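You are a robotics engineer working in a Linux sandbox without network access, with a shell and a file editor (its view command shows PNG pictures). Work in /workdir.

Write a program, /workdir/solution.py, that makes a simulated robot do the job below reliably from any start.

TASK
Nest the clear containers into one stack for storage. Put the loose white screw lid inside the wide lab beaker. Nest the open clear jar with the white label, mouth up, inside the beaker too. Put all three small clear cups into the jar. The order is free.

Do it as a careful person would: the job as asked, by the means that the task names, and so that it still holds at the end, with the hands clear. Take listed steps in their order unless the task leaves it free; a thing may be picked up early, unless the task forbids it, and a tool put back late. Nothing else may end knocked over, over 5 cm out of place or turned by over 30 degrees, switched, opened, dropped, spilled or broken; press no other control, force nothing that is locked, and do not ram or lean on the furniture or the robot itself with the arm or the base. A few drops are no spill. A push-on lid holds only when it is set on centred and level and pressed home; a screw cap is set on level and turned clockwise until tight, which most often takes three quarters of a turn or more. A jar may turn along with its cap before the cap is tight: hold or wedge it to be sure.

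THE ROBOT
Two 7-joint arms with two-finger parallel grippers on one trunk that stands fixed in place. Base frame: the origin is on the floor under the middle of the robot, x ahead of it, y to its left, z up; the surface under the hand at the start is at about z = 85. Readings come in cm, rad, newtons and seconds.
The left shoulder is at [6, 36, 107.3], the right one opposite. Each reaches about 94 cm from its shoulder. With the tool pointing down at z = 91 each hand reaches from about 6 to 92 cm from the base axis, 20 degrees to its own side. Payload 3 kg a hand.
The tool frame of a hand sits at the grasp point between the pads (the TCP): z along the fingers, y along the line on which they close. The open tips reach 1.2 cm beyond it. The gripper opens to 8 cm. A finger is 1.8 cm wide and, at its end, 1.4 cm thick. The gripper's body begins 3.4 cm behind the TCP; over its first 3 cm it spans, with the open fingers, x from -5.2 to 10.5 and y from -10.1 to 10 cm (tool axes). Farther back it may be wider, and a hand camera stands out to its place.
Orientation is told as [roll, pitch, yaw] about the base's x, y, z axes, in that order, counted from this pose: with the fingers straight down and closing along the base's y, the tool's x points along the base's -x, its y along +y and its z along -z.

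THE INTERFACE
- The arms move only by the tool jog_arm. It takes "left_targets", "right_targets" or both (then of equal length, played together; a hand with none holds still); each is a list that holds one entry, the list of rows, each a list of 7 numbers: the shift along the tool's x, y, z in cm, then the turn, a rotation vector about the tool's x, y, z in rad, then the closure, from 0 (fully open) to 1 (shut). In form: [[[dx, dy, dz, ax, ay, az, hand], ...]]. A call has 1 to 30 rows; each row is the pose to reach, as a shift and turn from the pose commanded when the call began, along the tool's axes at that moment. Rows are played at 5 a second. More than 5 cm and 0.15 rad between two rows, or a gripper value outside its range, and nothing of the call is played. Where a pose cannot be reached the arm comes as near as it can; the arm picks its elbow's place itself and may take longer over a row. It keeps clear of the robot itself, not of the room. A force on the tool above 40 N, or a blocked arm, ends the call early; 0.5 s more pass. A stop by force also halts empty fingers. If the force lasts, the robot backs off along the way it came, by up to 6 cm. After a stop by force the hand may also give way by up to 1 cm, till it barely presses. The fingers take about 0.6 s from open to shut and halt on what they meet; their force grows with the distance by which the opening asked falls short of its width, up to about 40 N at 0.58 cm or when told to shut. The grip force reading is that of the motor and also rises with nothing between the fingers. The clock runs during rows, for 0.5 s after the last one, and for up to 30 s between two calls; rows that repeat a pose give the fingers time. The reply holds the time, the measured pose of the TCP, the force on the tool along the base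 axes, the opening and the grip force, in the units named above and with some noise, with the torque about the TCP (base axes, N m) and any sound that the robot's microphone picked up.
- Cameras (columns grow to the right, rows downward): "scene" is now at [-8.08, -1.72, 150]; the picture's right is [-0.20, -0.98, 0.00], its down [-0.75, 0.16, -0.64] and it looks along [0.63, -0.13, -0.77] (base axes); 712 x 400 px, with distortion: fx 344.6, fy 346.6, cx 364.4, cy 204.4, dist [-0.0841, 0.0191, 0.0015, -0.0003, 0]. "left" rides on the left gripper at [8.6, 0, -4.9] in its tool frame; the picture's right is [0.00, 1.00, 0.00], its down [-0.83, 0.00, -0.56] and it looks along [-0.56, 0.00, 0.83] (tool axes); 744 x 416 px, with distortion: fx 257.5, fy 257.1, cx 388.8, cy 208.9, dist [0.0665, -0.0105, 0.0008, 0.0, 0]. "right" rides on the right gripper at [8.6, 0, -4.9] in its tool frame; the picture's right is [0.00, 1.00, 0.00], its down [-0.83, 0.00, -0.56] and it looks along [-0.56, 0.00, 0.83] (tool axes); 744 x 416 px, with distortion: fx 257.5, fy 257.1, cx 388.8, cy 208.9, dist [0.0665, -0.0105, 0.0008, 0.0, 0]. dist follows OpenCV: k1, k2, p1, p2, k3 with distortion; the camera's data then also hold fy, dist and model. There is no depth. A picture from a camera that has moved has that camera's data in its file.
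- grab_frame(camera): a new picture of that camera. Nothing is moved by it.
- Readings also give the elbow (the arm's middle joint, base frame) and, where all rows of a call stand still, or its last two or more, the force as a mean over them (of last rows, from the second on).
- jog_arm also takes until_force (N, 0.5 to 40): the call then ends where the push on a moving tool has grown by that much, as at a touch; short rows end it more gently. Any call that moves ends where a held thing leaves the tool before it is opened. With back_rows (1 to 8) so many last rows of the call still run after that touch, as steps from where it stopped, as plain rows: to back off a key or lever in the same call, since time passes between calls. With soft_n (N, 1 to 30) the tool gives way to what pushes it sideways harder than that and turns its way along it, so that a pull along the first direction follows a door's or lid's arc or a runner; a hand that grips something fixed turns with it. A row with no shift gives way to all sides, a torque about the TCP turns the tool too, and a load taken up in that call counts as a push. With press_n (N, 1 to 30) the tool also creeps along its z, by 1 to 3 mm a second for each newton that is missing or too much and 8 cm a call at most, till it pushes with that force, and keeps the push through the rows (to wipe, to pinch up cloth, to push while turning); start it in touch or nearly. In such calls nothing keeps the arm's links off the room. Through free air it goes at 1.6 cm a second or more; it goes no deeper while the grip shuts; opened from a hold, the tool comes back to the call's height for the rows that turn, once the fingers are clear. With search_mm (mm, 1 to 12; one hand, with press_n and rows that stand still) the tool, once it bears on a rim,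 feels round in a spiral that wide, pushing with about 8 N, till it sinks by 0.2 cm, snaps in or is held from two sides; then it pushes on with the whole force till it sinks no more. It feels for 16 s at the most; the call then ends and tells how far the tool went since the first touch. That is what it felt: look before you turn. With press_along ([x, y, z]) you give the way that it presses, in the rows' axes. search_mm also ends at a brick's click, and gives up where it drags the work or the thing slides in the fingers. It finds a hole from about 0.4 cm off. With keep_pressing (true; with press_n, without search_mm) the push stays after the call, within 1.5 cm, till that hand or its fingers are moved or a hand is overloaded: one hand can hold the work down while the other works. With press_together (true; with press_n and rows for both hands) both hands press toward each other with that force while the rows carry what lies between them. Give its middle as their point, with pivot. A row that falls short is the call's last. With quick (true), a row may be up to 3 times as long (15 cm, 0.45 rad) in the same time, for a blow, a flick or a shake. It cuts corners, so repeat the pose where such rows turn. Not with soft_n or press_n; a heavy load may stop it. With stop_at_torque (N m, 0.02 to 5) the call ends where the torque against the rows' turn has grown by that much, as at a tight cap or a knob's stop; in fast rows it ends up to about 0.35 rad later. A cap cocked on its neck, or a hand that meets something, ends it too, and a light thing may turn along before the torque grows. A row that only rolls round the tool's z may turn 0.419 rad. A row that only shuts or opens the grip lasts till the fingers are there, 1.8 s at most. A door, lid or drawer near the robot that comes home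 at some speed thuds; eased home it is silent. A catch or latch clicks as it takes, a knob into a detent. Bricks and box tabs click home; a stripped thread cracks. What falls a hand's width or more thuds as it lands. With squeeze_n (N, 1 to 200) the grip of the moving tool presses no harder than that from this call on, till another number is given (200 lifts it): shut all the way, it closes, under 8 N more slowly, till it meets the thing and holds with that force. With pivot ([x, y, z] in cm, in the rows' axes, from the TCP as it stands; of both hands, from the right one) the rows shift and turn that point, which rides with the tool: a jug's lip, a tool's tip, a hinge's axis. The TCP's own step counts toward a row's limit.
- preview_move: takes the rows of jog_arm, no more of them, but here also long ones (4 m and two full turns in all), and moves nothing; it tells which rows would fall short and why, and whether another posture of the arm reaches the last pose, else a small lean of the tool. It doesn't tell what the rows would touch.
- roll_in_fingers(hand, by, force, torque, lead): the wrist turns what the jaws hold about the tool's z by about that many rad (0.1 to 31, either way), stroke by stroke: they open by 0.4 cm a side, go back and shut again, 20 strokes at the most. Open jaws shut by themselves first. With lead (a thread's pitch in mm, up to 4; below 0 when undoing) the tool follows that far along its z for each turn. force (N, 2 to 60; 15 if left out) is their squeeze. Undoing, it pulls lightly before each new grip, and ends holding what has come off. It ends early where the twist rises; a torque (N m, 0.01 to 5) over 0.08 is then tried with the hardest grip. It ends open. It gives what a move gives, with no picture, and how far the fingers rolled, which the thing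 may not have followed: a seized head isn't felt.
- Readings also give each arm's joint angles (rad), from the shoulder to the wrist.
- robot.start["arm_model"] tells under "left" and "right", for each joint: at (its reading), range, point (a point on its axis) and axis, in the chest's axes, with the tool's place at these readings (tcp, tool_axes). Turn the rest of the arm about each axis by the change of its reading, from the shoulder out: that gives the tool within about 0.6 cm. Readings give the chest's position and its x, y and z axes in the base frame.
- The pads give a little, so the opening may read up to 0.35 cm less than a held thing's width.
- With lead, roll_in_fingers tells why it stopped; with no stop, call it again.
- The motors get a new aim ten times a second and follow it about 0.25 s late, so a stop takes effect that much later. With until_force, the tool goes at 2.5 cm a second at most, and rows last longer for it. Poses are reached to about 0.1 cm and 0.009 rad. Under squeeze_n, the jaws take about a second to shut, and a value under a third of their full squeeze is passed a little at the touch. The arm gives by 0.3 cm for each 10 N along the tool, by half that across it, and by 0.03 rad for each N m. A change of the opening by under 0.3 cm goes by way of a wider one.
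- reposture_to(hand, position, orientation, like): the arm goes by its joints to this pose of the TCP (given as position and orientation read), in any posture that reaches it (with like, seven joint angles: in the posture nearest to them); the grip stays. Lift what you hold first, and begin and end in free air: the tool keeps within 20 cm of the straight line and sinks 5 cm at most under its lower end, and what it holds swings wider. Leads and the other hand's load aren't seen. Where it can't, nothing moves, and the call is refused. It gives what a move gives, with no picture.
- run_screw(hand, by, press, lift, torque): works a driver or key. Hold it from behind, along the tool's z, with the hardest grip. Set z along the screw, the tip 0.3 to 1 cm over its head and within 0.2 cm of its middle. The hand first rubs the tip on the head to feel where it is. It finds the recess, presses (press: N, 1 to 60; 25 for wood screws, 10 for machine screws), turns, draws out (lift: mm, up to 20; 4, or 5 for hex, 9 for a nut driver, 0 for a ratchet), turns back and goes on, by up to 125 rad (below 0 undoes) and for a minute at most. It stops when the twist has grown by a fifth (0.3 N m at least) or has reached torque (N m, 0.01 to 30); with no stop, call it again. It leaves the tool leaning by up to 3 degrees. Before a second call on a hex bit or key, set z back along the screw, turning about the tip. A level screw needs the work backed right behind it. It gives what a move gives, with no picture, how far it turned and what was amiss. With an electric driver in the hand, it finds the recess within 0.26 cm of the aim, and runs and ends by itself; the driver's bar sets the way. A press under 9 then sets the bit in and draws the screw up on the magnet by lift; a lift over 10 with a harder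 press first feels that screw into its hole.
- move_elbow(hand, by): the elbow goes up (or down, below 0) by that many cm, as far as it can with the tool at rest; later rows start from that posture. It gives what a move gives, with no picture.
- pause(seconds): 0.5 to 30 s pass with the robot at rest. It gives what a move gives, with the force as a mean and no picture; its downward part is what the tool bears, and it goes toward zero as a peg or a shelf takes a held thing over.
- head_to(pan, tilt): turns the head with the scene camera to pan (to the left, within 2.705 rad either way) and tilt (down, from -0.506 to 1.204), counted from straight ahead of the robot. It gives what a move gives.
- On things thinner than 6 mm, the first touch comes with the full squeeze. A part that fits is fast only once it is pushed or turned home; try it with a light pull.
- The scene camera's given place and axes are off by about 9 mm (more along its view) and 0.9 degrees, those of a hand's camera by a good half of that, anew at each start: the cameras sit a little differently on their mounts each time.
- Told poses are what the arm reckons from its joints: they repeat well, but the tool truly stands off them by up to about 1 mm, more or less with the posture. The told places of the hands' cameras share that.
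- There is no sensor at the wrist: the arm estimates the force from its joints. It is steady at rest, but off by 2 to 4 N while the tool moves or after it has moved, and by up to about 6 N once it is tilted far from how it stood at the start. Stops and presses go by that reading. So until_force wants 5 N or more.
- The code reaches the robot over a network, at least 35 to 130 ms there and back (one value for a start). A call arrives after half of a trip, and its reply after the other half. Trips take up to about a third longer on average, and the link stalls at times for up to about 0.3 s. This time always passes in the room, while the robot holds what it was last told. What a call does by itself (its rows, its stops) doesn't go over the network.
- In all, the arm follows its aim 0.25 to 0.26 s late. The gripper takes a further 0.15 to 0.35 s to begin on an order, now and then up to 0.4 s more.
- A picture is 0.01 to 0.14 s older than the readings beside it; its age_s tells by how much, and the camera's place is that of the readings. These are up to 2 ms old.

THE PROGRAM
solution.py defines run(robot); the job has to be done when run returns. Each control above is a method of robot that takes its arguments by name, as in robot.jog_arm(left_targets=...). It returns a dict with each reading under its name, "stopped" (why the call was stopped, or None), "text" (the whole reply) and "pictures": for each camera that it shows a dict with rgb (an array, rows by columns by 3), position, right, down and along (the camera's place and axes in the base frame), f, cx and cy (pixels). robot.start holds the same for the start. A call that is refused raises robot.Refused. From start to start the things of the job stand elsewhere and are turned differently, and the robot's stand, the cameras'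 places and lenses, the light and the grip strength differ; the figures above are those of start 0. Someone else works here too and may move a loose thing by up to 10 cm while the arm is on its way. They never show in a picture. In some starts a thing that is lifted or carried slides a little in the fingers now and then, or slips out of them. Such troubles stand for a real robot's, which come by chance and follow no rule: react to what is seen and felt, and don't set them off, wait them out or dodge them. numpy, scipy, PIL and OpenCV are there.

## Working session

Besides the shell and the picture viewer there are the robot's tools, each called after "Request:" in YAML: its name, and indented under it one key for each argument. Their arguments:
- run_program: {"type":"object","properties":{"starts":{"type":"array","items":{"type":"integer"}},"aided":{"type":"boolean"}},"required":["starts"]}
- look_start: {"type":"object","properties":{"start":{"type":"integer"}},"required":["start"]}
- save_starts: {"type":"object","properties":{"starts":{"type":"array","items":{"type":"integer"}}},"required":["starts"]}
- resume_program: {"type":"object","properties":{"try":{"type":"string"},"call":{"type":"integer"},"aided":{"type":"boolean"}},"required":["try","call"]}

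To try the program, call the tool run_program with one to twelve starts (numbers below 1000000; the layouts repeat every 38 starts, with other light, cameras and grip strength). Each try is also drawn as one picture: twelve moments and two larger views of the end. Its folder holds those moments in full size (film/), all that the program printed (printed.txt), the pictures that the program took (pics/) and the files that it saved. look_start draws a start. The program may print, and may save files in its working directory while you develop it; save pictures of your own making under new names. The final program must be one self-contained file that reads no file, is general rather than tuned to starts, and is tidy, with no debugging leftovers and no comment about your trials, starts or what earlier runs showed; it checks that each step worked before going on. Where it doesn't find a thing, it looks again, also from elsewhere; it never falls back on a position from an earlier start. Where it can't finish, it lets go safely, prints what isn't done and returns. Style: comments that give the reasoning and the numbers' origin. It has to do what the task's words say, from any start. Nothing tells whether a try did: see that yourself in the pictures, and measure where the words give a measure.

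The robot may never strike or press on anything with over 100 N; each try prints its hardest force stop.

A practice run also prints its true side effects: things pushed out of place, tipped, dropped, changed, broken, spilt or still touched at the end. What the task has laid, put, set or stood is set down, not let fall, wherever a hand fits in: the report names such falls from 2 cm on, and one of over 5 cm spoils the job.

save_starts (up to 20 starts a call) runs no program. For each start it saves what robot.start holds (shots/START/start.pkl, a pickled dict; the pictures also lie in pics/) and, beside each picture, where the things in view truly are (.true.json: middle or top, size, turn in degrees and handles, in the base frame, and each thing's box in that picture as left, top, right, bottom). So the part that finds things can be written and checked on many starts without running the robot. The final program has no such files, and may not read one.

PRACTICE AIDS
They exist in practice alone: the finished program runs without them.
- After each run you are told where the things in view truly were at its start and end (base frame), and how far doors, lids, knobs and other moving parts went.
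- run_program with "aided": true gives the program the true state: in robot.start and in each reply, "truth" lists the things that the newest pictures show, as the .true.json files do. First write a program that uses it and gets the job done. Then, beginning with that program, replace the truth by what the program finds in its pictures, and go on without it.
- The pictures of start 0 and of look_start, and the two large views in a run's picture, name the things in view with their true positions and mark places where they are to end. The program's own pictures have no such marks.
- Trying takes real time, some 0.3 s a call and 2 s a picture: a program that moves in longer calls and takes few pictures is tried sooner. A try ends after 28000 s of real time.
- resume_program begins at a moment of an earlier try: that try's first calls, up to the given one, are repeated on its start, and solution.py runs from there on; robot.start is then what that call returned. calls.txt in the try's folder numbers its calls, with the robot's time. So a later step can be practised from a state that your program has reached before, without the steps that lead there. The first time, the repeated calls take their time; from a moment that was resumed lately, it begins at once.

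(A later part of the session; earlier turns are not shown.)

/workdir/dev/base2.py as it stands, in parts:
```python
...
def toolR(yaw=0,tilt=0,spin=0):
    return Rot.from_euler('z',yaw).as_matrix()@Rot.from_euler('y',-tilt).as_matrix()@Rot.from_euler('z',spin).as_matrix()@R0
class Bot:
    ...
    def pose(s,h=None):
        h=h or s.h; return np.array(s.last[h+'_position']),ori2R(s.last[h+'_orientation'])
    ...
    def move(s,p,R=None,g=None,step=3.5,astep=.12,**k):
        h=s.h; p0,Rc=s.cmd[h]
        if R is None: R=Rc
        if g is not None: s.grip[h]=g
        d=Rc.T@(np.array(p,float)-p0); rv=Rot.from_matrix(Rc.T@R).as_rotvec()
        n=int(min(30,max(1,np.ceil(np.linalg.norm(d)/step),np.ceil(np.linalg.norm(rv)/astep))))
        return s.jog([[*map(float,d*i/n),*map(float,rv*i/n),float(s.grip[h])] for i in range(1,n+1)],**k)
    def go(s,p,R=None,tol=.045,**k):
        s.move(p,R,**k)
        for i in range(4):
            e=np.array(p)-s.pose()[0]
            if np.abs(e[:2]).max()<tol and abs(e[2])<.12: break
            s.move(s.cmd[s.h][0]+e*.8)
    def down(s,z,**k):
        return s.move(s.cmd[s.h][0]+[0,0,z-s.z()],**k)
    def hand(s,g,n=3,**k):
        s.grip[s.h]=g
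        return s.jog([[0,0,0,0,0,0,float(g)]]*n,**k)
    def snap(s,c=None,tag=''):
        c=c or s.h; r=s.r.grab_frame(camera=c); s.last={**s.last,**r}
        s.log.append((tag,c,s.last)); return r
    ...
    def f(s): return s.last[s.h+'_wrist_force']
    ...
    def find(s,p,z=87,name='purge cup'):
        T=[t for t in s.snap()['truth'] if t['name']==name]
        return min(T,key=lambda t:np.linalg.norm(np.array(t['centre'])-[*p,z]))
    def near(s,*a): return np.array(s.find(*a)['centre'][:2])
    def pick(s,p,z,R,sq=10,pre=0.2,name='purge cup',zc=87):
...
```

Request:
run_program:
  starts: [190,228,266,304,342]
  aided: true

```text
start 190: the program ran to its end; ended at 73 s after 55 calls; force stops 0; side effects: none; picture: runs/029_start190/film.png
truly, at the start (base frame, cm): lid middle [66.0, -8.0, 85.7], turned -90.0 degrees; lab beaker middle [64.4, 3.3, 89.7], turned 13.0 degrees; nozzle tip jar middle [63.0, 15.6, 89.4], turned -175.0 degrees; purge cup middle [70.9, 13.1, 87.0], turned -77.0 degrees; purge cup middle [72.5, -24.1, 87.0], turned 103.0 degrees; purge cup middle [72.9, -13.2, 87.0], turned 37.0 degrees
truly, at the end (base frame, cm): lid middle [66.0, -8.0, 85.7], turned -90.0 degrees; lab beaker middle [64.4, 3.3, 89.7], turned 13.0 degrees; nozzle tip jar middle [63.0, 15.6, 89.4], turned -175.0 degrees; purge cup middle [63.0, 15.6, 91.8], turned -67.0 degrees; purge cup middle [63.0, 15.5, 97.2], turned 116.0 degrees; purge cup middle [63.0, 15.6, 94.5], turned 31.0 degrees; nozzle tip middle [79.0, 16.0, 86.5], turned -90.0 degrees; nozzle tip middle [79.0, 12.5, 86.5], turned -90.0 degrees; nozzle tip middle [79.0, 19.5, 86.5], turned -90.0 degrees; nozzle tip middle [79.0, 23.0, 86.5], turned -90.0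 degrees; lab balance tare button middle [89.4, 26.0, 91.1], slid to -0.0 (shut 0.0, open 0.2); pre-inked stamp middle [79.5, 47.0, 88.7], turned -85.0 degrees; lab balance side door middle [101.3, 21.8, 104.2], slid to 0.0 (shut 0.0, open 10.8); lid middle [91.0, -12.0, 97.3], turned -90.0 degrees; lot card middle [72.0, 50.0, 85.0], turned -86.0 degrees; alcohol bottle middle [91.0, -12.0, 91.4], turned -90.0 degrees
truly, parts that move: degreaser spray bottle trigger turns from 0 (shut) to 20 (open) degrees: -0 at the start, -0 to -0 on the way, -0 at the end; lab balance tare button slides from 0 (shut) to 2 (open) mm: -0 at the start, -0 to -0 on the way, -0 at the end; white print button slides from 0 (shut) to 4 (open) mm: -0 at the start, -0 to -0 on the way, -0 at the end; lab balance side door slides from 0 (shut) to 108 (open) mm: 0 at the start, 0 to 0 on the way, 0 at the end; printer power switch turns from 0 (shut) to 90 (open) degrees: 90 at the start, 90 to 90 on the way, 90 at the end
Z 98.2
put 98.2 z103.02 n+0+0 89.4 0/-175 | p+0+0 91.8 1/-67
put 98.2 z102.95 n+0+0 89.4 0/-175 | p+0+0 91.8 1/-67 | p+0+0 94.5 1/31
put 100.7 z102.94 n+0+0 89.4 0/-175 | p+0+0 91.8 1/-67 | p+0+0 94.5 1/31 | p+0-1 97.2 2/116

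start 228: the program ran to its end; ended at 68 s after 50 calls; force stops 0; side effects: none; picture: runs/029_start228/film.png
truly, at the start (base frame, cm): lid middle [66.0, -8.0, 85.7], turned -90.0 degrees; lab beaker middle [64.4, 3.3, 89.7], turned 13.0 degrees; nozzle tip jar middle [63.0, 15.6, 89.4], turned -175.0 degrees; purge cup middle [70.9, 13.1, 87.0], turned -77.0 degrees; purge cup middle [72.5, -24.1, 87.0], turned 103.0 degrees; purge cup middle [72.9, -13.2, 87.0], turned 37.0 degrees; nozzle tip middle [79.0, 23.0, 86.5], turned -90.0 degrees; nozzle tip middle [79.0, 19.5, 86.5], turned -90.0 degrees; lab balance tare button middle [89.4, 26.0, 91.1], slid to -0.0 (shut 0.0, open 0.2); nozzle tip middle [79.0, 16.0, 86.5], turned -90.0 degrees; nozzle tip middle [79.0, 12.5, 86.5], turned -90.0 degrees; pre-inked stamp middle [79.5, 47.0, 88.7], turned -85.0 degrees; lot card middle [72.0, 50.0, 85.0], turned -86.0 degrees; lab balance side door middle [101.3, 21.8, 104.2], slid to 0.0 (shut 0.0, open 10.8)
truly, at the end (base frame, cm): lid middle [66.0, -8.0, 85.7], turned -90.0 degrees; lab beaker middle [64.4, 3.3, 89.7], turned 13.0 degrees; nozzle tip jar middle [63.0, 15.6, 89.4], turned -175.0 degrees; purge cup middle [63.0, 15.6, 91.9], turned -67.0 degrees; purge cup middle [63.0, 15.6, 97.3], turned 108.0 degrees; purge cup middle [63.0, 15.6, 94.6], turned 23.0 degrees; nozzle tip middle [79.0, 16.0, 86.5], turned -90.0 degrees; nozzle tip middle [79.0, 12.5, 86.5], turned -90.0 degrees; nozzle tip middle [79.0, 19.5, 86.5], turned -90.0 degrees; nozzle tip middle [79.0, 23.0, 86.5], turned -90.0 degrees; lab balance tare button middle [89.4, 26.0, 91.1], slid to -0.0 (shut 0.0, open 0.2); pre-inked stamp middle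 [79.5, 47.0, 88.7], turned -85.0 degrees; lab balance side door middle [101.3, 21.8, 104.2], slid to 0.0 (shut 0.0, open 10.8); lid middle [91.0, -12.0, 97.3], turned -90.0 degrees; lot card middle [72.0, 50.0, 85.0], turned -86.0 degrees; alcohol bottle middle [91.0, -12.0, 91.4], turned -90.0 degrees
truly, parts that move: lab balance tare button slides from 0 (shut) to 2 (open) mm: -0 at the start, -0 to -0 on the way, -0 at the end; lab balance side door slides from 0 (shut) to 108 (open) mm: 0 at the start, 0 to 0 on the way, 0 at the end; degreaser spray bottle trigger turns from 0 (shut) to 20 (open) degrees: -0 at the start, -0 to -0 on the way, -0 at the end; white print button slides from 0 (shut) to 4 (open) mm: -0 at the start, -0 to -0 on the way, -0 at the end; printer power switch turns from 0 (shut) to 90 (open) degrees: 90 at the start, 90 to 90 on the way, 90 at the end
Z 99.5
put 99.5 z102.95 n+0+0 89.4 0/-175 | p+0+0 91.8 0/-67
put 99.5 z103.01 n+0+0 89.4 0/-175 | p+0+0 91.9 0/-67 | p+0+0 94.6 0/23
put 100.8 z102.92 n+0+0 89.4 0/-175 | p+0+0 91.9 0/-67 | p+0+0 94.6 0/23 | p+0+0 97.3 0/108

start 266: the program ran to its end; ended at 66 s after 58 calls; force stops 0; side effects: none; picture: runs/029_start266/film.png
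truly, at the start (base frame, cm): lid middle [66.0, -8.0, 85.7], turned -90.0 degrees; lab beaker middle [64.4, 3.3, 89.7], turned 13.0 degrees; nozzle tip jar middle [63.0, 15.6, 89.4], turned -175.0 degrees; purge cup middle [70.9, 13.1, 87.0], turned -77.0 degrees; purge cup middle [72.5, -24.1, 87.0], turned 103.0 degrees; purge cup middle [72.9, -13.2, 87.0], turned 37.0 degrees; lid middle [91.0, -12.0, 97.3], turned -90.0 degrees; sponge middle [81.0, -26.0, 86.6]; alcohol bottle middle [91.0, -12.0, 91.4], turned -90.0 degrees
truly, at the end (base frame, cm): lid middle [66.0, -8.0, 85.7], turned -90.0 degrees; lab beaker middle [64.4, 3.3, 89.7], turned 13.0 degrees; nozzle tip jar middle [63.0, 15.6, 89.4], turned -175.0 degrees; purge cup middle [63.0, 15.6, 91.9], turned -72.0 degrees; purge cup middle [63.0, 15.6, 97.2], turned 98.0 degrees; purge cup middle [63.0, 15.6, 94.6], turned 29.0 degrees; nozzle tip middle [79.0, 16.0, 86.5], turned -90.0 degrees; nozzle tip middle [79.0, 12.5, 86.5], turned -90.0 degrees; nozzle tip middle [79.0, 19.5, 86.5], turned -90.0 degrees; nozzle tip middle [79.0, 23.0, 86.5], turned -90.0 degrees; lab balance tare button middle [89.4, 26.0, 91.1], slid to -0.0 (shut 0.0, open 0.2); pre-inked stamp middle [79.5, 47.0, 88.7], turned -85.0 degrees; lab balance side door middle [101.3, 21.8, 104.2], slid to 0.0 (shut 0.0, open 10.8); lid middle [91.0, -12.0, 97.3], turned -90.0 degrees; lot card middle [72.0, 50.0, 85.0], turned -86.0 degrees; alcohol bottle middle [91.0, -12.0, 91.4], turned -90.0 degrees
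truly, parts that move: degreaser spray bottle trigger turns from 0 (shut) to 20 (open) degrees: -0 at the start, -0 to -0 on the way, -0 at the end; lab balance tare button slides from 0 (shut) to 2 (open) mm: -0 at the start, -0 to -0 on the way, -0 at the end; white print button slides from 0 (shut) to 4 (open) mm: -0 at the start, -0 to -0 on the way, -0 at the end; lab balance side door slides from 0 (shut) to 108 (open) mm: 0 at the start, 0 to 0 on the way, 0 at the end; printer power switch turns from 0 (shut) to 90 (open) degrees: 90 at the start, 90 to 90 on the way, 90 at the end
Z 99.5
put 99.5 z103.02 n+0+0 89.4 0/-175 | p+0+0 91.9 1/-72
put 99.5 z103.00 n+0+0 89.4 0/-175 | p+0+0 91.9 1/-72 | p+0+0 94.6 1/29
put 100.8 z102.93 n+0+0 89.4 0/-175 | p+0+0 91.9 1/-72 | p+0+0 94.6 1/29 | p+0+0 97.2 1/98

start 304: the program ran to its end; ended at 76 s after 58 calls; force stops 0; side effects: none; picture: runs/029_start304/film.png
truly, at the start (base frame, cm): lid middle [66.0, -8.0, 85.7], turned -90.0 degrees; lab beaker middle [64.4, 3.4, 89.7], turned 13.0 degrees; nozzle tip jar middle [63.0, 15.6, 89.4], turned -175.0 degrees; purge cup middle [70.9, 13.1, 87.0], turned -77.0 degrees; purge cup middle [72.5, -24.1, 87.0], turned 103.0 degrees; purge cup middle [72.9, -13.2, 87.0], turned 37.0 degrees; nozzle tip middle [79.0, 23.0, 86.5], turned -90.0 degrees; nozzle tip middle [79.0, 19.5, 86.5], turned -90.0 degrees; sponge middle [81.0, -26.0, 86.6]; nozzle tip middle [79.0, 16.0, 86.5], turned -90.0 degrees; lab balance tare button middle [89.4, 26.0, 91.1], slid to -0.0 (shut 0.0, open 0.2); nozzle tip middle [79.0, 12.5, 86.5], turned -90.0 degrees; pre-inked stamp middle [79.5, 47.0, 88.7], turned -85.0 degrees; lid middle [91.0, -12.0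, 97.3], turned -90.0 degrees; lot card middle [72.0, 50.0, 85.0], turned -86.0 degrees; degreaser spray bottle trigger middle [98.0, -34.9, 103.0], turned to -0.0 degrees (shut 0.0, open 20.0)
truly, at the end (base frame, cm): lid middle [66.0, -8.0, 85.7], turned -90.0 degrees; lab beaker middle [64.4, 3.4, 89.7], turned 13.0 degrees; nozzle tip jar middle [63.0, 15.6, 89.4], turned -175.0 degrees; purge cup middle [63.0, 15.6, 92.0], turned -90.0 degrees; purge cup middle [63.0, 15.6, 97.3], turned 93.0 degrees; purge cup middle [63.0, 15.6, 94.6], turned 23.0 degrees; nozzle tip middle [79.0, 16.0, 86.5], turned -90.0 degrees; nozzle tip middle [79.0, 12.5, 86.5], turned -90.0 degrees; nozzle tip middle [79.0, 19.5, 86.5], turned -90.0 degrees; nozzle tip middle [79.0, 23.0, 86.5], turned -90.0 degrees; lab balance tare button middle [89.4, 26.0, 91.1], slid to -0.0 (shut 0.0, open 0.2); pre-inked stamp middle [79.5, 47.0, 88.7], turned -85.0 degrees; lab balance side door middle [101.3, 21.9, 104.2], slid to 0.0 (shut 0.0, open 10.8); lot card middle [72.0, 50.0, 85.0], turned -86.0 degrees; alcohol bottle middle [91.0, -12.0, 91.4], turned -90.0 degrees; balance pan middle [101.4, 32.0, 94.3], turned -90.0 degrees
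truly, parts that move: lab balance tare button slides from 0 (shut) to 2 (open) mm: -0 at the start, -0 to -0 on the way, -0 at the end; degreaser spray bottle trigger turns from 0 (shut) to 20 (open) degrees: -0 at the start, -0 to -0 on the way, -0 at the end; white print button slides from 0 (shut) to 4 (open) mm: -0 at the start, -0 to -0 on the way, -0 at the end; lab balance side door slides from 0 (shut) to 108 (open) mm: 0 at the start, 0 to 0 on the way, 0 at the end; printer power switch turns from 0 (shut) to 90 (open) degrees: 90 at the start, 90 to 90 on the way, 90 at the end
Z 98.2
put 98.2 z102.97 n+0+0 89.4 0/-175 | p+0+0 92.0 1/-90
put 98.2 z102.96 n+0+0 89.4 0/-175 | p+0+0 92.0 1/-90 | p+0+0 94.6 0/23
put 100.8 z102.95 n+0+0 89.4 0/-175 | p+0+0 92.0 1/-90 | p+0+0 94.6 0/23 | p+0+0 97.3 1/93

start 342: the program ran to its end; ended at 72 s after 57 calls; force stops 0; side effects: none; picture: runs/029_start342/film.png
truly, at the start (base frame, cm): lid middle [66.0, -8.0, 85.7], turned -90.0 degrees; lab beaker middle [64.4, 3.3, 89.7], turned 13.0 degrees; nozzle tip jar middle [63.0, 15.6, 89.4], turned -175.0 degrees; purge cup middle [70.9, 13.1, 87.0], turned -77.0 degrees; purge cup middle [72.5, -24.1, 87.0], turned 103.0 degrees; purge cup middle [72.9, -13.2, 87.0], turned 37.0 degrees; sponge middle [81.0, -26.0, 86.6]; nozzle tip middle [79.0, 23.0, 86.5], turned -90.0 degrees; nozzle tip middle [79.0, 19.5, 86.5], turned -90.0 degrees; lid middle [91.0, -12.0, 97.3], turned -90.0 degrees; nozzle tip middle [79.0, 16.0, 86.5], turned -90.0 degrees; degreaser spray bottle trigger middle [98.0, -34.9, 103.0], turned to -0.0 degrees (shut 0.0, open 20.0); lot card middle [72.0, 50.0, 85.0], turned -86.0 degrees; pre-inked stamp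 middle [79.5, 47.0, 88.7], turned -85.0 degrees; nozzle tip middle [79.0, 12.5, 86.5], turned -90.0 degrees; lab balance tare button middle [89.4, 26.0, 91.1], slid to -0.0 (shut 0.0, open 0.2)
truly, at the end (base frame, cm): lid middle [66.0, -8.0, 85.7], turned -90.0 degrees; lab beaker middle [64.4, 3.3, 89.7], turned 13.0 degrees; nozzle tip jar middle [63.0, 15.6, 89.4], turned -175.0 degrees; purge cup middle [63.0, 15.6, 92.0], turned -76.0 degrees; purge cup middle [63.0, 15.6, 97.4], turned 93.0 degrees; purge cup middle [63.0, 15.6, 94.7], turned 46.0 degrees; nozzle tip middle [79.0, 16.0, 86.5], turned -90.0 degrees; nozzle tip middle [79.0, 12.5, 86.5], turned -90.0 degrees; nozzle tip middle [79.0, 19.5, 86.5], turned -90.0 degrees; nozzle tip middle [79.0, 23.0, 86.5], turned -90.0 degrees; pre-inked stamp middle [79.5, 47.0, 88.7], turned -85.0 degrees; lab balance side door middle [101.3, 21.8, 104.2], slid to 0.0 (shut 0.0, open 10.8); lot card middle [72.0, 50.0, 85.0], turned -86.0 degrees; alcohol bottle middle [91.0, -12.0, 91.4], turned -90.0 degrees; balance pan middle [101.5, 32.0, 94.3], turned -90.0 degrees; label printer middle [101.3, 5.5, 90.5], turned -90.0 degrees
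truly, parts that move: degreaser spray bottle trigger turns from 0 (shut) to 20 (open) degrees: -0 at the start, -0 to -0 on the way, -0 at the end; lab balance tare button slides from 0 (shut) to 2 (open) mm: -0 at the start, -0 to -0 on the way, -0 at the end; white print button slides from 0 (shut) to 4 (open) mm: -0 at the start, -0 to -0 on the way, -0 at the end; lab balance side door slides from 0 (shut) to 108 (open) mm: 0 at the start, 0 to 0 on the way, 0 at the end; printer power switch turns from 0 (shut) to 90 (open) degrees: 90 at the start, 90 to 90 on the way, 90 at the end
Z 98.2
put 98.2 z103.07 n+0+0 89.4 0/-175 | p+0+0 92.0 0/-76
put 98.2 z103.00 n+0+0 89.4 0/-175 | p+0+0 92.0 0/-76 | p+0+0 94.7 0/46
put 100.9 z102.95 n+0+0 89.4 0/-175 | p+0+0 92.0 0/-76 | p+0+0 94.7 0/46 | p+0+0 97.4 0/93
```

```bash
cd /workdir; cat > dev/e26.py <<'E'
def run(robot):
    b=Bot(robot); R=toolR()
    def scan(h,name,a,z,zc,pre,sq):
        b.h=h; b.move([*a,104],R,step=4.5,g=pre); out=[]
        for k in range(2):
            a=b.near(a,zc,name); b.go([*a,z+3],R)
        b.down(z)
        for d in range(0,42,3):
            b.move(b.cmd[h][0],toolR(spin=np.radians(d))); b.hand(1.,squeeze_n=sq)
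            w=b.w(); t=b.find(a,zc,name); s=np.degrees(b.last[h+'_orientation'][2])
            out.append('%.0f:%.2f'%((t['yaw']-s)%360,w)); b.hand(pre)
        print(name,' '.join(out)); b.down(104)
    b.move([60,-25,117],R)
    scan('left','nozzle tip jar',[63,15.6],94.1,89.4,.3,5)
    scan('left','purge cup',[70.9,13.1],89.6,87,.4,5)
E
cat dev/base2.py dev/e26.py > solution.py
```

```text
(no output)
```

Request:
run_program:
  starts: [0]
  aided: true

```text
start 0: the program ran to its end; ended at 161 s after 128 calls; force stops 0; side effects: none; picture: runs/030_start0/film.png
truly, at the start (base frame, cm): lid middle [66.0, -8.0, 85.7], turned -90.0 degrees; lab beaker middle [64.4, 3.3, 89.7], turned 13.0 degrees; nozzle tip jar middle [63.0, 15.6, 89.4], turned -175.0 degrees; purge cup middle [70.9, 13.1, 87.0], turned -77.0 degrees; purge cup middle [72.5, -24.1, 87.0], turned 103.0 degrees; purge cup middle [72.9, -13.2, 87.0], turned 37.0 degrees; lid middle [91.0, -12.0, 97.3], turned -90.0 degrees; sponge middle [81.0, -26.0, 86.6]; nozzle tip middle [79.0, 23.0, 86.5], turned -90.0 degrees; nozzle tip middle [79.0, 19.5, 86.5], turned -90.0 degrees; lab balance tare button middle [89.4, 26.0, 91.1], slid to -0.0 (shut 0.0, open 0.2); alcohol bottle middle [91.0, -12.0, 91.4], turned -90.0 degrees; pre-inked stamp middle [79.5, 47.0, 88.7], turned -85.0 degrees; nozzle tip middle [79.0, 16.0, 86.5], turned -90.0 degrees; lot card middle [72.0, 50.0, 85.0], turned -86.0 degrees; nozzle tip middle [79.0, 12.5, 86.5], turned -90.0 degrees
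truly, at the end (base frame, cm): lid middle [66.0, -8.0, 85.7], turned -90.0 degrees; lab beaker middle [64.8, 2.6, 89.7], turned 10.0 degrees; nozzle tip jar middle [63.0, 15.6, 89.4], turned -175.0 degrees; purge cup middle [70.9, 13.1, 87.0], turned -76.0 degrees; purge cup middle [72.5, -24.1, 87.0], turned 103.0 degrees; purge cup middle [72.9, -13.2, 87.0], turned 37.0 degrees; nozzle tip middle [79.0, 12.5, 86.5], turned -90.0 degrees; nozzle tip middle [79.0, 16.0, 86.5], turned -90.0 degrees; nozzle tip middle [79.0, 19.5, 86.5], turned -90.0 degrees; nozzle tip middle [79.0, 23.0, 86.5], turned -90.0 degrees; lab balance tare button middle [89.4, 26.0, 91.1], slid to -0.0 (shut 0.0, open 0.2); white print button middle [99.0, 3.5, 96.6], slid to -0.0 (shut 0.0, open 0.4); lab balance side door middle [101.3, 21.8, 104.2], slid to 0.0 (shut 0.0, open 10.8); lid middle [91.0, -12.0, 97.3], turned -90.0 degrees; alcohol bottle middle [91.0, -12.0, 91.4], turned -90.0 degrees; label printer middle [101.3, 5.5, 90.5], turned -90.0 degrees
truly, parts that move: lab balance tare button slides from 0 (shut) to 2 (open) mm: -0 at the start, -0 to -0 on the way, -0 at the end; degreaser spray bottle trigger turns from 0 (shut) to 20 (open) degrees: -0 at the start, -0 to -0 on the way, -0 at the end; white print button slides from 0 (shut) to 4 (open) mm: -0 at the start, -0 to -0 on the way, -0 at the end; lab balance side door slides from 0 (shut) to 108 (open) mm: 0 at the start, 0 to 0 on the way, 0 at the end; printer power switch turns from 0 (shut) to 90 (open) degrees: 90 at the start, 90 to 90 on the way, 90 at the end
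STOP stopped in row 3 (left hand): the held thing left the tool; the commanded pose is now the 
nozzle tip jar 185:4.67 182:4.63 179:4.63 176:4.63 173:4.60 170:4.58 167:4.51 164:4.50 161:4.54 158:4.59 155:4.62 152:4.63 149:4.63 146:4.63
STOP stopped in row 3 (left hand): the held thing left the tool; the commanded pose is now the 
purge cup 283:3.75 280:3.79 278:3.83 275:3.83 271:3.83 268:3.92 265:3.83 262:3.84 259:3.76 256:3.74 253:3.67 250:3.69 248:3.74 245:3.76
```

```bash
cd /workdir; cat > dev/kin.py <<'E'
import numpy as np
from scipy.spatial.transform import Rotation as Rot
def rod(a,t):
    K=np.array([[0,-a[2],a[1]],[a[2],0,-a[0]],[-a[1],a[0],0]])
    return np.eye(3)+np.sin(t)*K+(1-np.cos(t))*K@K
class Arm:
    def __init__(s,start,h):
        m=start['arm_model'][h]; C=np.array(start['chest axes']).T; o=np.array(start['chest position'])
        s.at=np.array(m['at']); s.lo,s.hi=np.array(m['range']).T
        s.pt=np.array(m['point'])@C.T+o; ax=np.array(m['axis'])@C.T; s.ax=ax/np.linalg.norm(ax,axis=1)[:,None]
        s.tcp=C@m['tcp']+o; s.R=Rot.from_matrix(C@np.array(m['tool_axes']).T).as_matrix()
    def fk(s,q):
        R=np.eye(3); t=np.zeros(3); P=[]; A=[]
        for i in range(7):
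            P.append(R@s.pt[i]+t); A.append(R@s.ax[i])
            Q=rod(s.ax[i],q[i]-s.at[i]); t=t+R@(s.pt[i]-Q@s.pt[i]); R=R@Q
        return R@s.tcp+t,R@s.R,np.array(P),np.array(A)
    def ik(s,p,R,q,margin=.08,it=60):
        q=np.array(q,float); lo,hi=s.lo+margin,s.hi-margin
        for k in range(it):
            t,Q,P,A=s.fk(q); e=np.r_[(p-t)/30,Rot.from_matrix(R@Q.T).as_rotvec()]
            if np.abs(e).max()<1e-3: return q
            J=np.vstack([np.cross(A,t-P).T/30,A.T])
            for r in range(2):
                d=J.T@np.linalg.solve(J@J.T+1e-3*np.eye(6),e)
                hit=((q<=lo)&(d<0))|((q>=hi)&(d>0))
                if not hit.any(): break
                J[:,hit]=0
            q=np.clip(q+d*min(1,.4/np.abs(d).max()),lo,hi)
        return None
E
cat > dev/lay.py <<'E'
import json,pickle,numpy as np
def layout(s):
    th={}
    for c in ['scene','left','right']:
        for t in json.load(open(f'/workdir/shots/{s}/pics/000_{c}.true.json'))['things']: th[(t['name'],tuple(t['centre']))]=t
    return list(th.values())
if __name__=='__main__':
  for s in range(28):
    T=layout(s); f=lambda n:' '.join('(%.0f,%.0f)'%tuple(t['centre'][:2]) for t in T if t['name']==n and t['centre'][2]<96)
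    print(s,'L',f('lid'),'B',f('lab beaker'),'J',f('nozzle tip jar'),'C',f('purge cup'))
E
python3 dev/lay.py
cat > /tmp/t.py <<'E'
import sys; sys.path.insert(0,'/workdir/dev')
from kin import *; from base2 import toolR
import pickle
st=pickle.load(open('/workdir/shots/0/start.pkl','rb'))
L,Rr=Arm(st,'left'),Arm(st,'right'); np.set_printoptions(precision=2,suppress=True)
for yaw in(0,.4):
 for x in (48,56):
  M=np.array([x,0,110.]); print('M',M,'yaw',yaw)
  qa=Rr.at; qb=L.at
  Z=rod([0,0,1],yaw)
  for a in (0,45,90)[::-1]:
    G=Z@rod([1,0,0],np.radians(a)); Rb=G@rod([1,0,0],-np.pi/2)@toolR(spin=-np.pi/2)
    qb=L.ik(M+G@[0,0,-3.5],Rb,qb if qb is not None else L.at,it=200); print(' B',a,qb,None if qb is None else L.fk(qb)[2][[3,4]].round(0).tolist())
  for a in (0,45,90):
    G=Z@rod([1,0,0],np.radians(a))
    qa=Rr.ik(M+G@[0,0,1.3],G@toolR(),qa if qa is not None else Rr.at,it=200); print(' A',a,qa,None if qa is None else Rr.fk(qa)[2][[3,4]].round(0).tolist())
E
python3 /tmp/t.py
```

```text
0 L (66,-8) B (64,3) J (63,16) C (71,13) (72,-24) (73,-13)
1 L (71,2) B (74,16) J (80,-6) C (78,1) (89,-6) (89,4)
2 L (61,-8) B (63,4) J (67,14) C (74,1) (66,-22) (61,-39)
3 L (66,-8) B (66,24) J (66,12) C (74,-8) (77,5) (70,-22)
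4 L (66,-8) B (74,1) J (73,-9) C (69,14) (70,-17) (85,-5)
5 L (66,-3) B (72,22) J (82,7) C (74,-2) (73,-23) (62,5)
6 L (71,2) B (83,4) J (76,33) C (77,20) (94,-28) (70,-13)
7 L (61,-8) B (75,-7) J (66,11) C (58,6) (63,-30) (79,-35)
8 L (71,2) B (72,20) J (89,-6) C (77,-1) (89,2) (76,-12)
9 L (66,2) B (75,14) J (77,2) C (68,22) (85,-29) (73,-20)
10 L (61,2) B (68,32) J (70,12) C (75,4) (79,-25) (57,-18)
11 L (61,-8) B (65,20) J (77,7) C (58,0) (85,-22) (71,-5)
12 L (71,-3) B (76,10) J (68,22) C (78,-1) (77,-19) (70,-15)
13 L (61,2) B (72,10) J (58,20) C (69,20) (65,-24) (76,-2)
14 L (66,-8) B (80,3) J (70,14) C (81,-10) (89,-30) (70,-23)
15 L (71,-3) B (76,11) J (87,9) C (86,2) (81,-33) (89,-12)
16 L (66,-8) B (72,6) J (71,15) C (79,-5) (84,-15) (66,-20)
17 L (71,-8) B (73,9) J (77,18) C (78,-7) (71,-36) (71,-22)
18 L (71,-3) B (74,20) J (85,8) C (83,-1) (71,-31) (77,-12)
19 L (61,-8) B (60,13) J (64,3) C (68,-7) (65,-25) (59,-26)
20 L (61,-3) B (61,19) J (69,-8) C (75,-2) (73,-30) (60,-23)
21 L (66,2) B (65,22) J (80,-3) C (72,8) (70,-15) (68,-24)
22 L (71,-8) B (74,1) J (69,16) C (85,-11) (74,-20) (73,-34)
23 L (71,-3) B (72,17) J (82,7) C (83,-1) (86,-10) (68,-26)
24 L (66,-3) B (68,23) J (81,8) C (78,-5) (70,-23) (76,-30)
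25 L (61,-3) B (68,26) J (68,14) C (60,17) (72,-9) (58,-12)
26 L (71,-3) B (76,7) J (78,16) C (79,-1) (71,-26) (68,-34)
27 L (66,-3) B (64,28) J (76,8) C (63,7) (83,-4) (75,-12)
M [ 48.   0. 110.] yaw 0
 B 90 [ 0.41 -0.07  0.25  2.08  0.02  1.14 -0.93] [[10.0, 32.0, 139.0], [41.0, 9.0, 131.0]]
 B 45 [ 0.51 -0.16  0.03  2.37  1.05  0.78 -1.76] [[9.0, 34.0, 140.0], [39.0, 16.0, 123.0]]
 B 0 [ 0.53  0.04 -0.13  2.43  1.89  1.33 -2.51] [[15.0, 32.0, 139.0], [43.0, 21.0, 114.0]]
 A 0 [ 0.44 -0.01  0.27  1.97  0.    1.18  0.71] [[12.0, -31.0, 139.0], [41.0, -6.0, 132.0]]
 A 45 [ 0.49 -0.18  0.07  2.32  1.    0.81 -0.09] [[8.0, -34.0, 140.0], [39.0, -15.0, 126.0]]
 A 90 [ 0.52 -0.05 -0.15  2.44  1.84  1.32 -0.86] [[12.0, -34.0, 139.0], [42.0, -22.0, 117.0]]
M [ 56.   0. 110.] yaw 0
 B 90 [ 0.35  0.13  0.24  1.83 -0.03  1.18 -0.97] [[17.0, 30.0, 138.0], [49.0, 8.0, 131.0]]
 B 45 [ 0.23  0.05  0.23  2.13  0.99  0.85 -1.76] [[15.0, 32.0, 138.0], [47.0, 16.0, 123.0]]
 B 0 [ 0.13  0.23  0.21  2.18  1.8   1.31 -2.45] [[21.0, 32.0, 136.0], [50.0, 21.0, 113.0]]
 A 0 [ 0.41  0.19  0.23  1.72 -0.04  1.24  0.65] [[18.0, -29.0, 137.0], [49.0, -5.0, 132.0]]
 A 45 [ 0.26  0.03  0.22  2.08  0.95  0.88 -0.1 ] [[14.0, -32.0, 139.0], [47.0, -15.0, 126.0]]
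 A 90 [ 0.16  0.15  0.16  2.2   1.78  1.33 -0.8 ] [[18.0, -33.0, 137.0], [50.0, -22.0, 116.0]]
M [ 48.   0. 110.] yaw 0.4
 B 90 [ 0.4  -0.1   0.27  2.11  0.03  1.13 -0.51] [[10.0, 32.0, 140.0], [40.0, 9.0, 131.0]]
 B 45 [ 0.78 -0.23 -0.07  2.5   1.14  0.34 -1.47] [[7.0, 36.0, 140.0], [33.0, 13.0, 122.0]]
 B 0 [ 0.83 -0.09 -0.29  2.56  2.39  1.03 -2.72] [[11.0, 34.0, 139.0], [37.0, 18.0, 115.0]]
 A 0 [ 0.43 -0.01  0.28  1.97  0.    1.18  0.31] [[12.0, -31.0, 139.0], [41.0, -6.0, 132.0]]
 A 45 [ 0.35 -0.04  0.12  2.12  0.88  1.17 -0.34] [[12.0, -33.0, 139.0], [46.0, -16.0, 128.0]]
 A 90 [ 0.27  0.17  0.01  2.17  1.49  1.65 -0.78] [[19.0, -32.0, 137.0], [51.0, -23.0, 116.0]]
M [ 56.   0. 110.] yaw 0.4
 B 90 [ 0.36  0.1   0.24  1.87 -0.03  1.17 -0.56] [[16.0, 30.0, 138.0], [47.0, 8.0, 131.0]]
 B 45 [ 0.42 -0.04  0.17  2.28  1.13  0.45 -1.52] [[12.0, 32.0, 139.0], [41.0, 13.0, 122.0]]
 B 0 [ 0.37  0.09  0.09  2.34  2.29  1.05 -2.64] [[16.0, 31.0, 138.0], [44.0, 17.0, 114.0]]
 A 0 [ 0.41  0.19  0.24  1.72 -0.05  1.24  0.25] [[18.0, -29.0, 137.0], [49.0, -5.0, 132.0]]
 A 45 [ 0.18  0.18  0.24  1.85  0.8   1.23 -0.31] [[19.0, -32.0, 137.0], [54.0, -16.0, 127.0]]
 A 90 [ 0.01  0.38  0.27  1.9   1.4   1.62 -0.69] [[25.0, -34.0, 134.0], [58.0, -23.0, 116.0]]
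```

```bash
cd /workdir; cat > dev/two.py <<'E'
def rx(a): return Rot.from_rotvec([a,0,0]).as_matrix()
RB=rx(-np.pi/2)@toolR(spin=-np.pi/2)
def rel(b,tag=''):
    T=b.snap('left')['truth']
    J=[t for t in T if t['name']=='nozzle tip jar']
    if not J: print(tag,'no jar'); return
    J=J[0]; P,Q=b.pose('left'); G=Q@RB.T
    C=sorted(((G.T@(np.array(t['centre'])-J['centre']),t) for t in T if t['name']=='purge cup' and np.linalg.norm(np.array(t['centre'])-J['centre'])<12),key=lambda e:e[0][2])
    j=G.T@(np.array(J['centre'])-P); a=G.T@(b.pose('right')[0]-J['centre'])
    print(tag,'J%+.0f%+.0f%+.0f t%s A%.1f'%(*(j*10),J.get('tilt'),a[2]+89.4),' | '.join('%+.0f%+.0f %.1f t%s'%(*(c[:2]*10),c[2]+89.4,t.get('tilt')) for c,t in C))
E
cat > dev/e27.py <<'E'
def run(robot):
    b=Bot(robot); R=toolR(); M=np.array([58,0,113.])
    b.h='left'; b.move([52,35,118],R)
    b.h='right'
    a=b.pick(np.array([64,3.]),94.1,R,sq=20,pre=.1,name='nozzle tip jar',zc=89.4)
    b.move([*a,104],R,step=1.5); b.go(M+[0,0,.3],R)
    b.h='left'; b.move(M+[0,16,-3.5],toolR(spin=-np.pi/2),astep=.14); b.move(M+[0,12,-3.5],RB,astep=.14); b.go(M+[0,3,-3.5],RB); b.go(M+[0,0,-3.5],RB,step=1)
    print(b.last['text'][:200]); rel(b,'before')
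    b.hand(1.,squeeze_n=22); rel(b,'both'); b.h='right'; b.hand(.1); b.down(M[2]+9); rel(b,'alone')
    J=np.array([t for t in b.last['truth'] if t['name']=='nozzle tip jar'][0]['centre']); dz=J[2]-89.4
    for a,z,sq in(([68,-7],95.2,8),([65,-25],97.6,8),([59,-26],100.4,20)):
        b.move([a[0],a[1]-8,122],R,step=4.5); b.move([*a,104],R,step=4.5)
        a=b.pick(np.array(a),89.65,R,sq=sq); b.move([*a,96],R,step=1.5); b.move([a[0],min(a[1],-10),dz+104],R,step=4.5)
        b.move([*J[:2],dz+104],R); b.go([*J[:2],dz+z+2.2],R); b.down(dz+z,step=.5)
        if sq<10: b.hand(.35); b.down(dz+104)
        rel(b,'put')
E
cat dev/base2.py dev/two.py dev/e27.py > solution.py
```

```text
(no output)
```

Request:
run_program:
  starts: [19]
  aided: true

```text
start 19: the program ran to its end; ended at 112 s after 85 calls; force stops 0; side effects: tip jar tipped; cup is still touched; cup was dropped, not set down; tip jar was dropped, not set down; picture: runs/031_start19/film.png
truly, at the start (base frame, cm): lid middle [61.0, -8.0, 85.7], turned -90.0 degrees; lab beaker middle [59.7, 13.4, 89.7], turned 7.0 degrees; nozzle tip jar middle [64.0, 3.2, 89.4], turned 157.0 degrees; purge cup middle [67.5, -7.4, 87.0], turned 6.0 degrees; purge cup middle [64.9, -25.1, 87.0], turned 107.0 degrees; purge cup middle [58.8, -26.1, 87.0], turned 69.0 degrees; nozzle tip middle [74.0, 19.5, 86.5], turned -90.0 degrees; nozzle tip middle [74.0, 16.0, 86.5], turned -90.0 degrees; nozzle tip middle [74.0, 23.0, 86.5], turned -90.0 degrees; nozzle tip middle [74.0, 12.5, 86.5], turned -90.0 degrees; sponge middle [76.0, -26.0, 86.6]; lid middle [86.0, -12.0, 97.3], turned -90.0 degrees; lab balance tare button middle [84.4, 26.0, 91.1], slid to -0.0 (shut 0.0, open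 0.2); degreaser spray bottle trigger middle [93.0, -34.9, 103.0], turned to -0.0 degrees (shut 0.0, open 20.0)
truly, at the end (base frame, cm): lid middle [61.0, -8.0, 85.7], turned -90.0 degrees; lab beaker middle [59.8, 13.6, 89.7], turned 7.0 degrees; nozzle tip jar middle [58.1, 2.9, 87.8], turned 172.0 degrees; purge cup middle [58.0, -0.4, 112.5], turned 7.0 degrees; purge cup middle [58.0, -0.4, 115.2], turned 108.0 degrees; purge cup middle [65.7, -27.2, 86.7], turned 16.0 degrees; lid middle [86.0, -12.0, 97.3], turned -90.0 degrees; alcohol bottle middle [86.0, -12.0, 91.4], turned -90.0 degrees; sponge middle [76.0, -26.0, 86.6]; printer power switch middle [97.5, 9.5, 97.0], turned to 90.0 degrees (shut 0.0, open 90.0); lab balance side door middle [96.3, 21.9, 104.2], slid to 0.0 (shut 0.0, open 10.8); label printer middle [96.3, 5.5, 90.5], turned -90.0 degrees
truly, parts that move: lab balance tare button slides from 0 (shut) to 2 (open) mm: -0 at the start, -0 to -0 on the way, -0 at the end; degreaser spray bottle trigger turns from 0 (shut) to 20 (open) degrees: -0 at the start, -0 to -0 on the way, -0 at the end; white print button slides from 0 (shut) to 4 (open) mm: -0 at the start, -0 to -0 on the way, -0 at the end; printer power switch turns from 0 (shut) to 90 (open) degrees: 90 at the start, 90 to 90 on the way, 90 at the end; lab balance side door slides from 0 (shut) to 108 (open) mm: 0 at the start, 0 to 0 on the way, 0 at the end
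clock: 28.0
left_position: [57.96, 0.01, 109.48]
left_orientation: [-1.342, -1.571, -0.227]
left_wrist_force: [-1.5, 3.8, -0.5]
left_moment: [-0.06, 0.33, 0.04]
left_grip_width: 8.0
left_gripper_force
before J+0-0-9 t0 A94.0 
both J-0-0-9 t0 A94.0 
alone J+0+0-9 t0 A102.9 
STOP stopped in row 2 (left hand): the held thing left the tool; the commanded pose is now the 
put J+2+29-218 t90 A124.5 
put J+1+29-218 t90 A124.8 
STOP stopped in row 7 (right hand): the held thing left the tool; the commanded pose is now the
put J+1+29-217 t90 A121.2
```

```bash
cd /workdir; cut -c1-150 runs/031_start19/calls.txt | sed -n 1,85p | awk '{printf "%s\n",$0}' | cut -c1-120 | head -90
```

```text
1 1.1 s pause
2 2.7 s jog_arm
3 5.7 s jog_arm
4 5.8 s grab_frame
5 6.8 s jog_arm
6 7.6 s jog_arm
7 8.4 s jog_arm
8 9.1 s jog_arm
9 9.9 s jog_arm
10 13.2 s jog_arm
11 15.2 s jog_arm
12 16.6 s jog_arm
13 19.6 s jog_arm
14 22.6 s jog_arm
15 24.5 s jog_arm
16 26.0 s jog_arm
17 27.2 s jog_arm
18 28.0 s jog_arm
19 28.1 s grab_frame
20 30.7 s jog_arm
21 30.8 s grab_frame
22 32.4 s jog_arm
23 33.6 s jog_arm
24 33.7 s grab_frame
25 35.3 s jog_arm
26 36.9 s jog_arm
27 38.6 s jog_arm
28 38.6 s grab_frame
29 39.5 s jog_arm
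30 39.5 s grab_frame
31 41.6 s jog_arm
32 42.4 s jog_arm
33 43.2 s jog_arm
34 46.4 s jog_arm
35 47.9 s jog_arm
36 49.9 s jog_arm
37 51.3 s jog_arm
38 52.3 s jog_arm
39 53.9 s jog_arm
40 55.5 s jog_arm
41 56.7 s jog_arm
42 56.8 s grab_frame
43 59.0 s jog_arm
44 60.5 s jog_arm
45 61.7 s jog_arm
46 61.8 s grab_frame
47 62.8 s jog_arm
48 63.6 s jog_arm
49 67.0 s jog_arm
50 68.6 s jog_arm
51 70.6 s jog_arm
52 72.8 s jog_arm
53 73.8 s jog_arm
54 75.3 s jog_arm
55 76.9 s jog_arm
56 77.9 s jog_arm
57 78.0 s grab_frame
58 80.2 s jog_arm
59 81.8 s jog_arm
60 83.0 s jog_arm
61 83.1 s grab_frame
62 84.1 s jog_arm
63 84.8 s jog_arm
64 85.6 s jog_arm
65 86.4 s jog_arm
66 87.2 s jog_arm
67 88.0 s jog_arm
68 92.4 s jog_arm
69 94.2 s jog_arm
70 95.2 s jog_arm
71 95.2 s grab_frame
72 96.4 s jog_arm
73 96.5 s grab_frame
74 97.5 s jog_arm
75 98.3 s jog_arm
76 99.3 s jog_arm
77 102.2 s jog_arm
78 103.8 s jog_arm
79 106.0 s jog_arm
80 108.1 s jog_arm
81 108.9 s jog_arm
82 109.7 s jog_arm
83 110.5 s jog_arm
84 112.1 s jog_arm
85 112.2 s grab_frame
```

View /workdir/runs/031_start19/film.png

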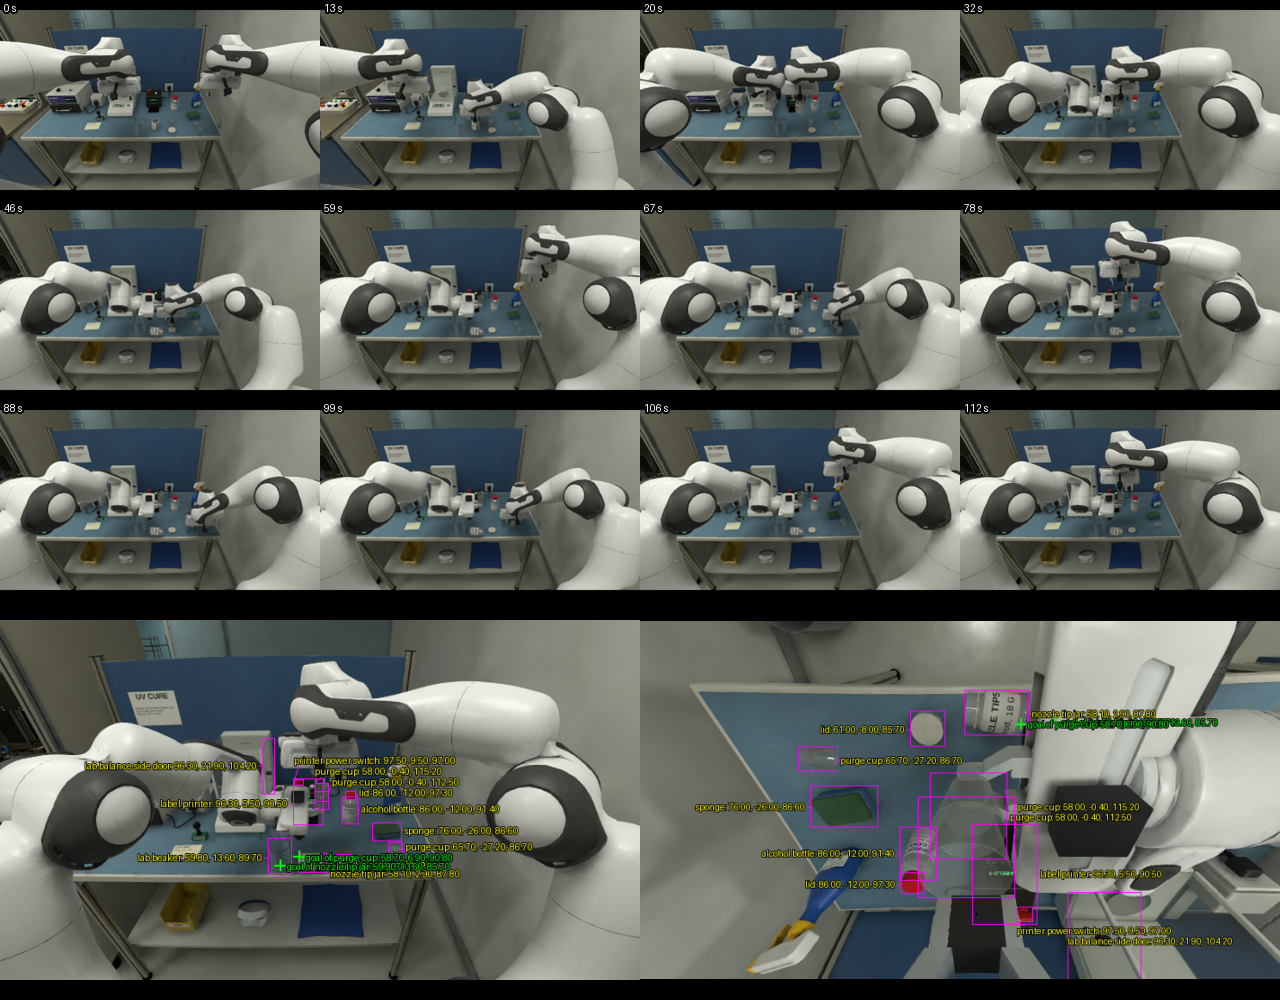

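```bash
cd /workdir; cat > dev/two.py <<'E'
RB=toolR(tilt=np.radians(80))
def rel(b,tag=''):
    T=b.snap('right')['truth']
    J=[t for t in T if t['name']=='nozzle tip jar']
    if not J: print(tag,'no jar'); return
    J=J[0]
    C=sorted(((np.array(t['centre'])-J['centre'],t) for t in T if t['name']=='purge cup' and np.linalg.norm((np.array(t['centre'])-J['centre'])[:2])<3),key=lambda e:e[0][2])
    print(tag,'A%.1f Jt%s'%(b.pose('right')[0][2],J.get('tilt')),'|'.join('%+.0f%+.0f %.1f t%s y%d'%(*(c[:2]*10),t['centre'][2],t.get('tilt'),(t['yaw']-J['yaw'])%36) for c,t in C))
    return C
E
cat > dev/e27.py <<'E'
def run(robot):
    b=Bot(robot); R=toolR(); W=np.array([59.3,-1])
    b.h='left'; b.move([45,30,118],R)
    b.h='right'
    a=b.pick(np.array([64,3.]),94.1,R,sq=20,pre=.1,name='nozzle tip jar',zc=89.4)
    b.move([*a,94.8],R); b.go([*W,94.8],R); b.down(94.05,step=.3); b.hand(.1); b.down(104); J=b.near(W,89.4,'nozzle tip jar'); b.move([62,-22,108],R)
    b.h='left'; b.move([46,10,112],RB,astep=.14); b.move([48,J[1],92.5],RB); b.go([J[0]-4,J[1],91.2],RB); b.go([*J,90.5],RB,step=1)
    print(b.last['left_joint angles']); b.hand(1.,squeeze_n=25); print(b.w()); b.h='right'
    for a,z,sq in(([68,-7],95.2,8),([65,-25],97.6,8),([59,-26],100.4,20)):
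        b.move([*a,106],R,step=4.5)
        a=b.pick(np.array(a),89.65,R,sq=sq); b.move([*a,104],R,step=2.5)
        b.move([*J,104],R); J=b.near(J,89.4,'nozzle tip jar'); b.go([*J,z+2.2],R); b.down(z,step=.5)
        if sq<10: b.hand(.35); b.down(106)
        rel(b,'put')
E
cat dev/base2.py dev/two.py dev/e27.py > solution.py
```

```text
(no output)
```

Request:
run_program:
  starts: [57]
  aided: true

```text
start 57: the program ran to its end; ended at 98 s after 75 calls; force stops 0; side effects: cup is still touched; tip jar is still touched; picture: runs/032_start57/film.png
truly, at the start (base frame, cm): lid middle [61.0, -8.0, 85.7], turned -90.0 degrees; lab beaker middle [59.7, 13.4, 89.7], turned 7.0 degrees; nozzle tip jar middle [64.0, 3.2, 89.4], turned 157.0 degrees; purge cup middle [67.5, -7.4, 87.0], turned 6.0 degrees; purge cup middle [64.9, -25.1, 87.0], turned 107.0 degrees; purge cup middle [58.8, -26.1, 87.0], turned 69.0 degrees; degreaser spray bottle trigger middle [93.0, -34.9, 103.0], turned to -0.0 degrees (shut 0.0, open 20.0); nozzle tip middle [74.0, 12.5, 86.5], turned -90.0 degrees; nozzle tip middle [74.0, 16.0, 86.5], turned -90.0 degrees; nozzle tip middle [74.0, 19.5, 86.5], turned -90.0 degrees; sponge middle [76.0, -26.0, 86.6]; nozzle tip middle [74.0, 23.0, 86.5], turned -90.0 degrees; lab balance side door middle [96.3, 21.9, 104.2], slid to 0.0 (shut 0.0, open 10.8); lab balance tare button middle [84.4, 26.0, 91.1], slid to -0.0 (shut 0.0, open 0.2)
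truly, at the end (base frame, cm): lid middle [61.0, -8.0, 85.7], turned -90.0 degrees; lab beaker middle [59.7, 13.4, 89.7], turned 7.0 degrees; nozzle tip jar middle [59.2, -1.0, 89.4], turned 157.0 degrees; purge cup middle [59.4, -0.5, 87.4], turned 28.0 degrees; purge cup middle [59.3, -0.7, 91.3], turned 119.0 degrees; purge cup middle [59.2, -1.0, 97.8], turned 72.0 degrees; nozzle tip middle [74.0, 12.5, 86.5], turned -90.0 degrees; nozzle tip middle [74.0, 16.0, 86.5], turned -90.0 degrees; nozzle tip middle [74.0, 19.5, 86.5], turned -90.0 degrees; nozzle tip middle [74.0, 23.0, 86.5], turned -90.0 degrees; alcohol bottle middle [86.0, -12.0, 91.4], turned -90.0 degrees; lid middle [86.0, -12.0, 97.3], turned -90.0 degrees; sponge middle [76.0, -26.0, 86.6]; white print button middle [94.0, 3.5, 96.6], slid to -0.0 (shut 0.0, open 0.4); lab balance tare button middle [84.4, 26.0, 91.1], slid to -0.0 (shut 0.0, open 0.2); label printer middle [96.3, 5.5, 90.5], turned -90.0 degrees
truly, parts that move: degreaser spray bottle trigger turns from 0 (shut) to 20 (open) degrees: -0 at the start, -0 to -0 on the way, -0 at the end; lab balance side door slides from 0 (shut) to 108 (open) mm: 0 at the start, 0 to 0 on the way, 0 at the end; lab balance tare button slides from 0 (shut) to 2 (open) mm: -0 at the start, -0 to -0 on the way, -0 at the end; white print button slides from 0 (shut) to 4 (open) mm: -0 at the start, -0 to -0 on the way, -0 at the end; printer power switch turns from 0 (shut) to 90 (open) degrees: 90 at the start, 90 to 90 on the way, 90 at the end
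[-1.157, -1.649, 1.854, 2.26, 0.178, -0.305, 1.583]
5.47
put A106.0 Jt0 +1+5 87.4 t0 y13
put A106.0 Jt0 +2+5 87.4 t0 y15|+2+3 91.3 t9 y33
put A100.4 Jt0 +2+5 87.4 t0 y15|+1+3 91.3 t8 y34|+0+0 97.8 t0 y23
```

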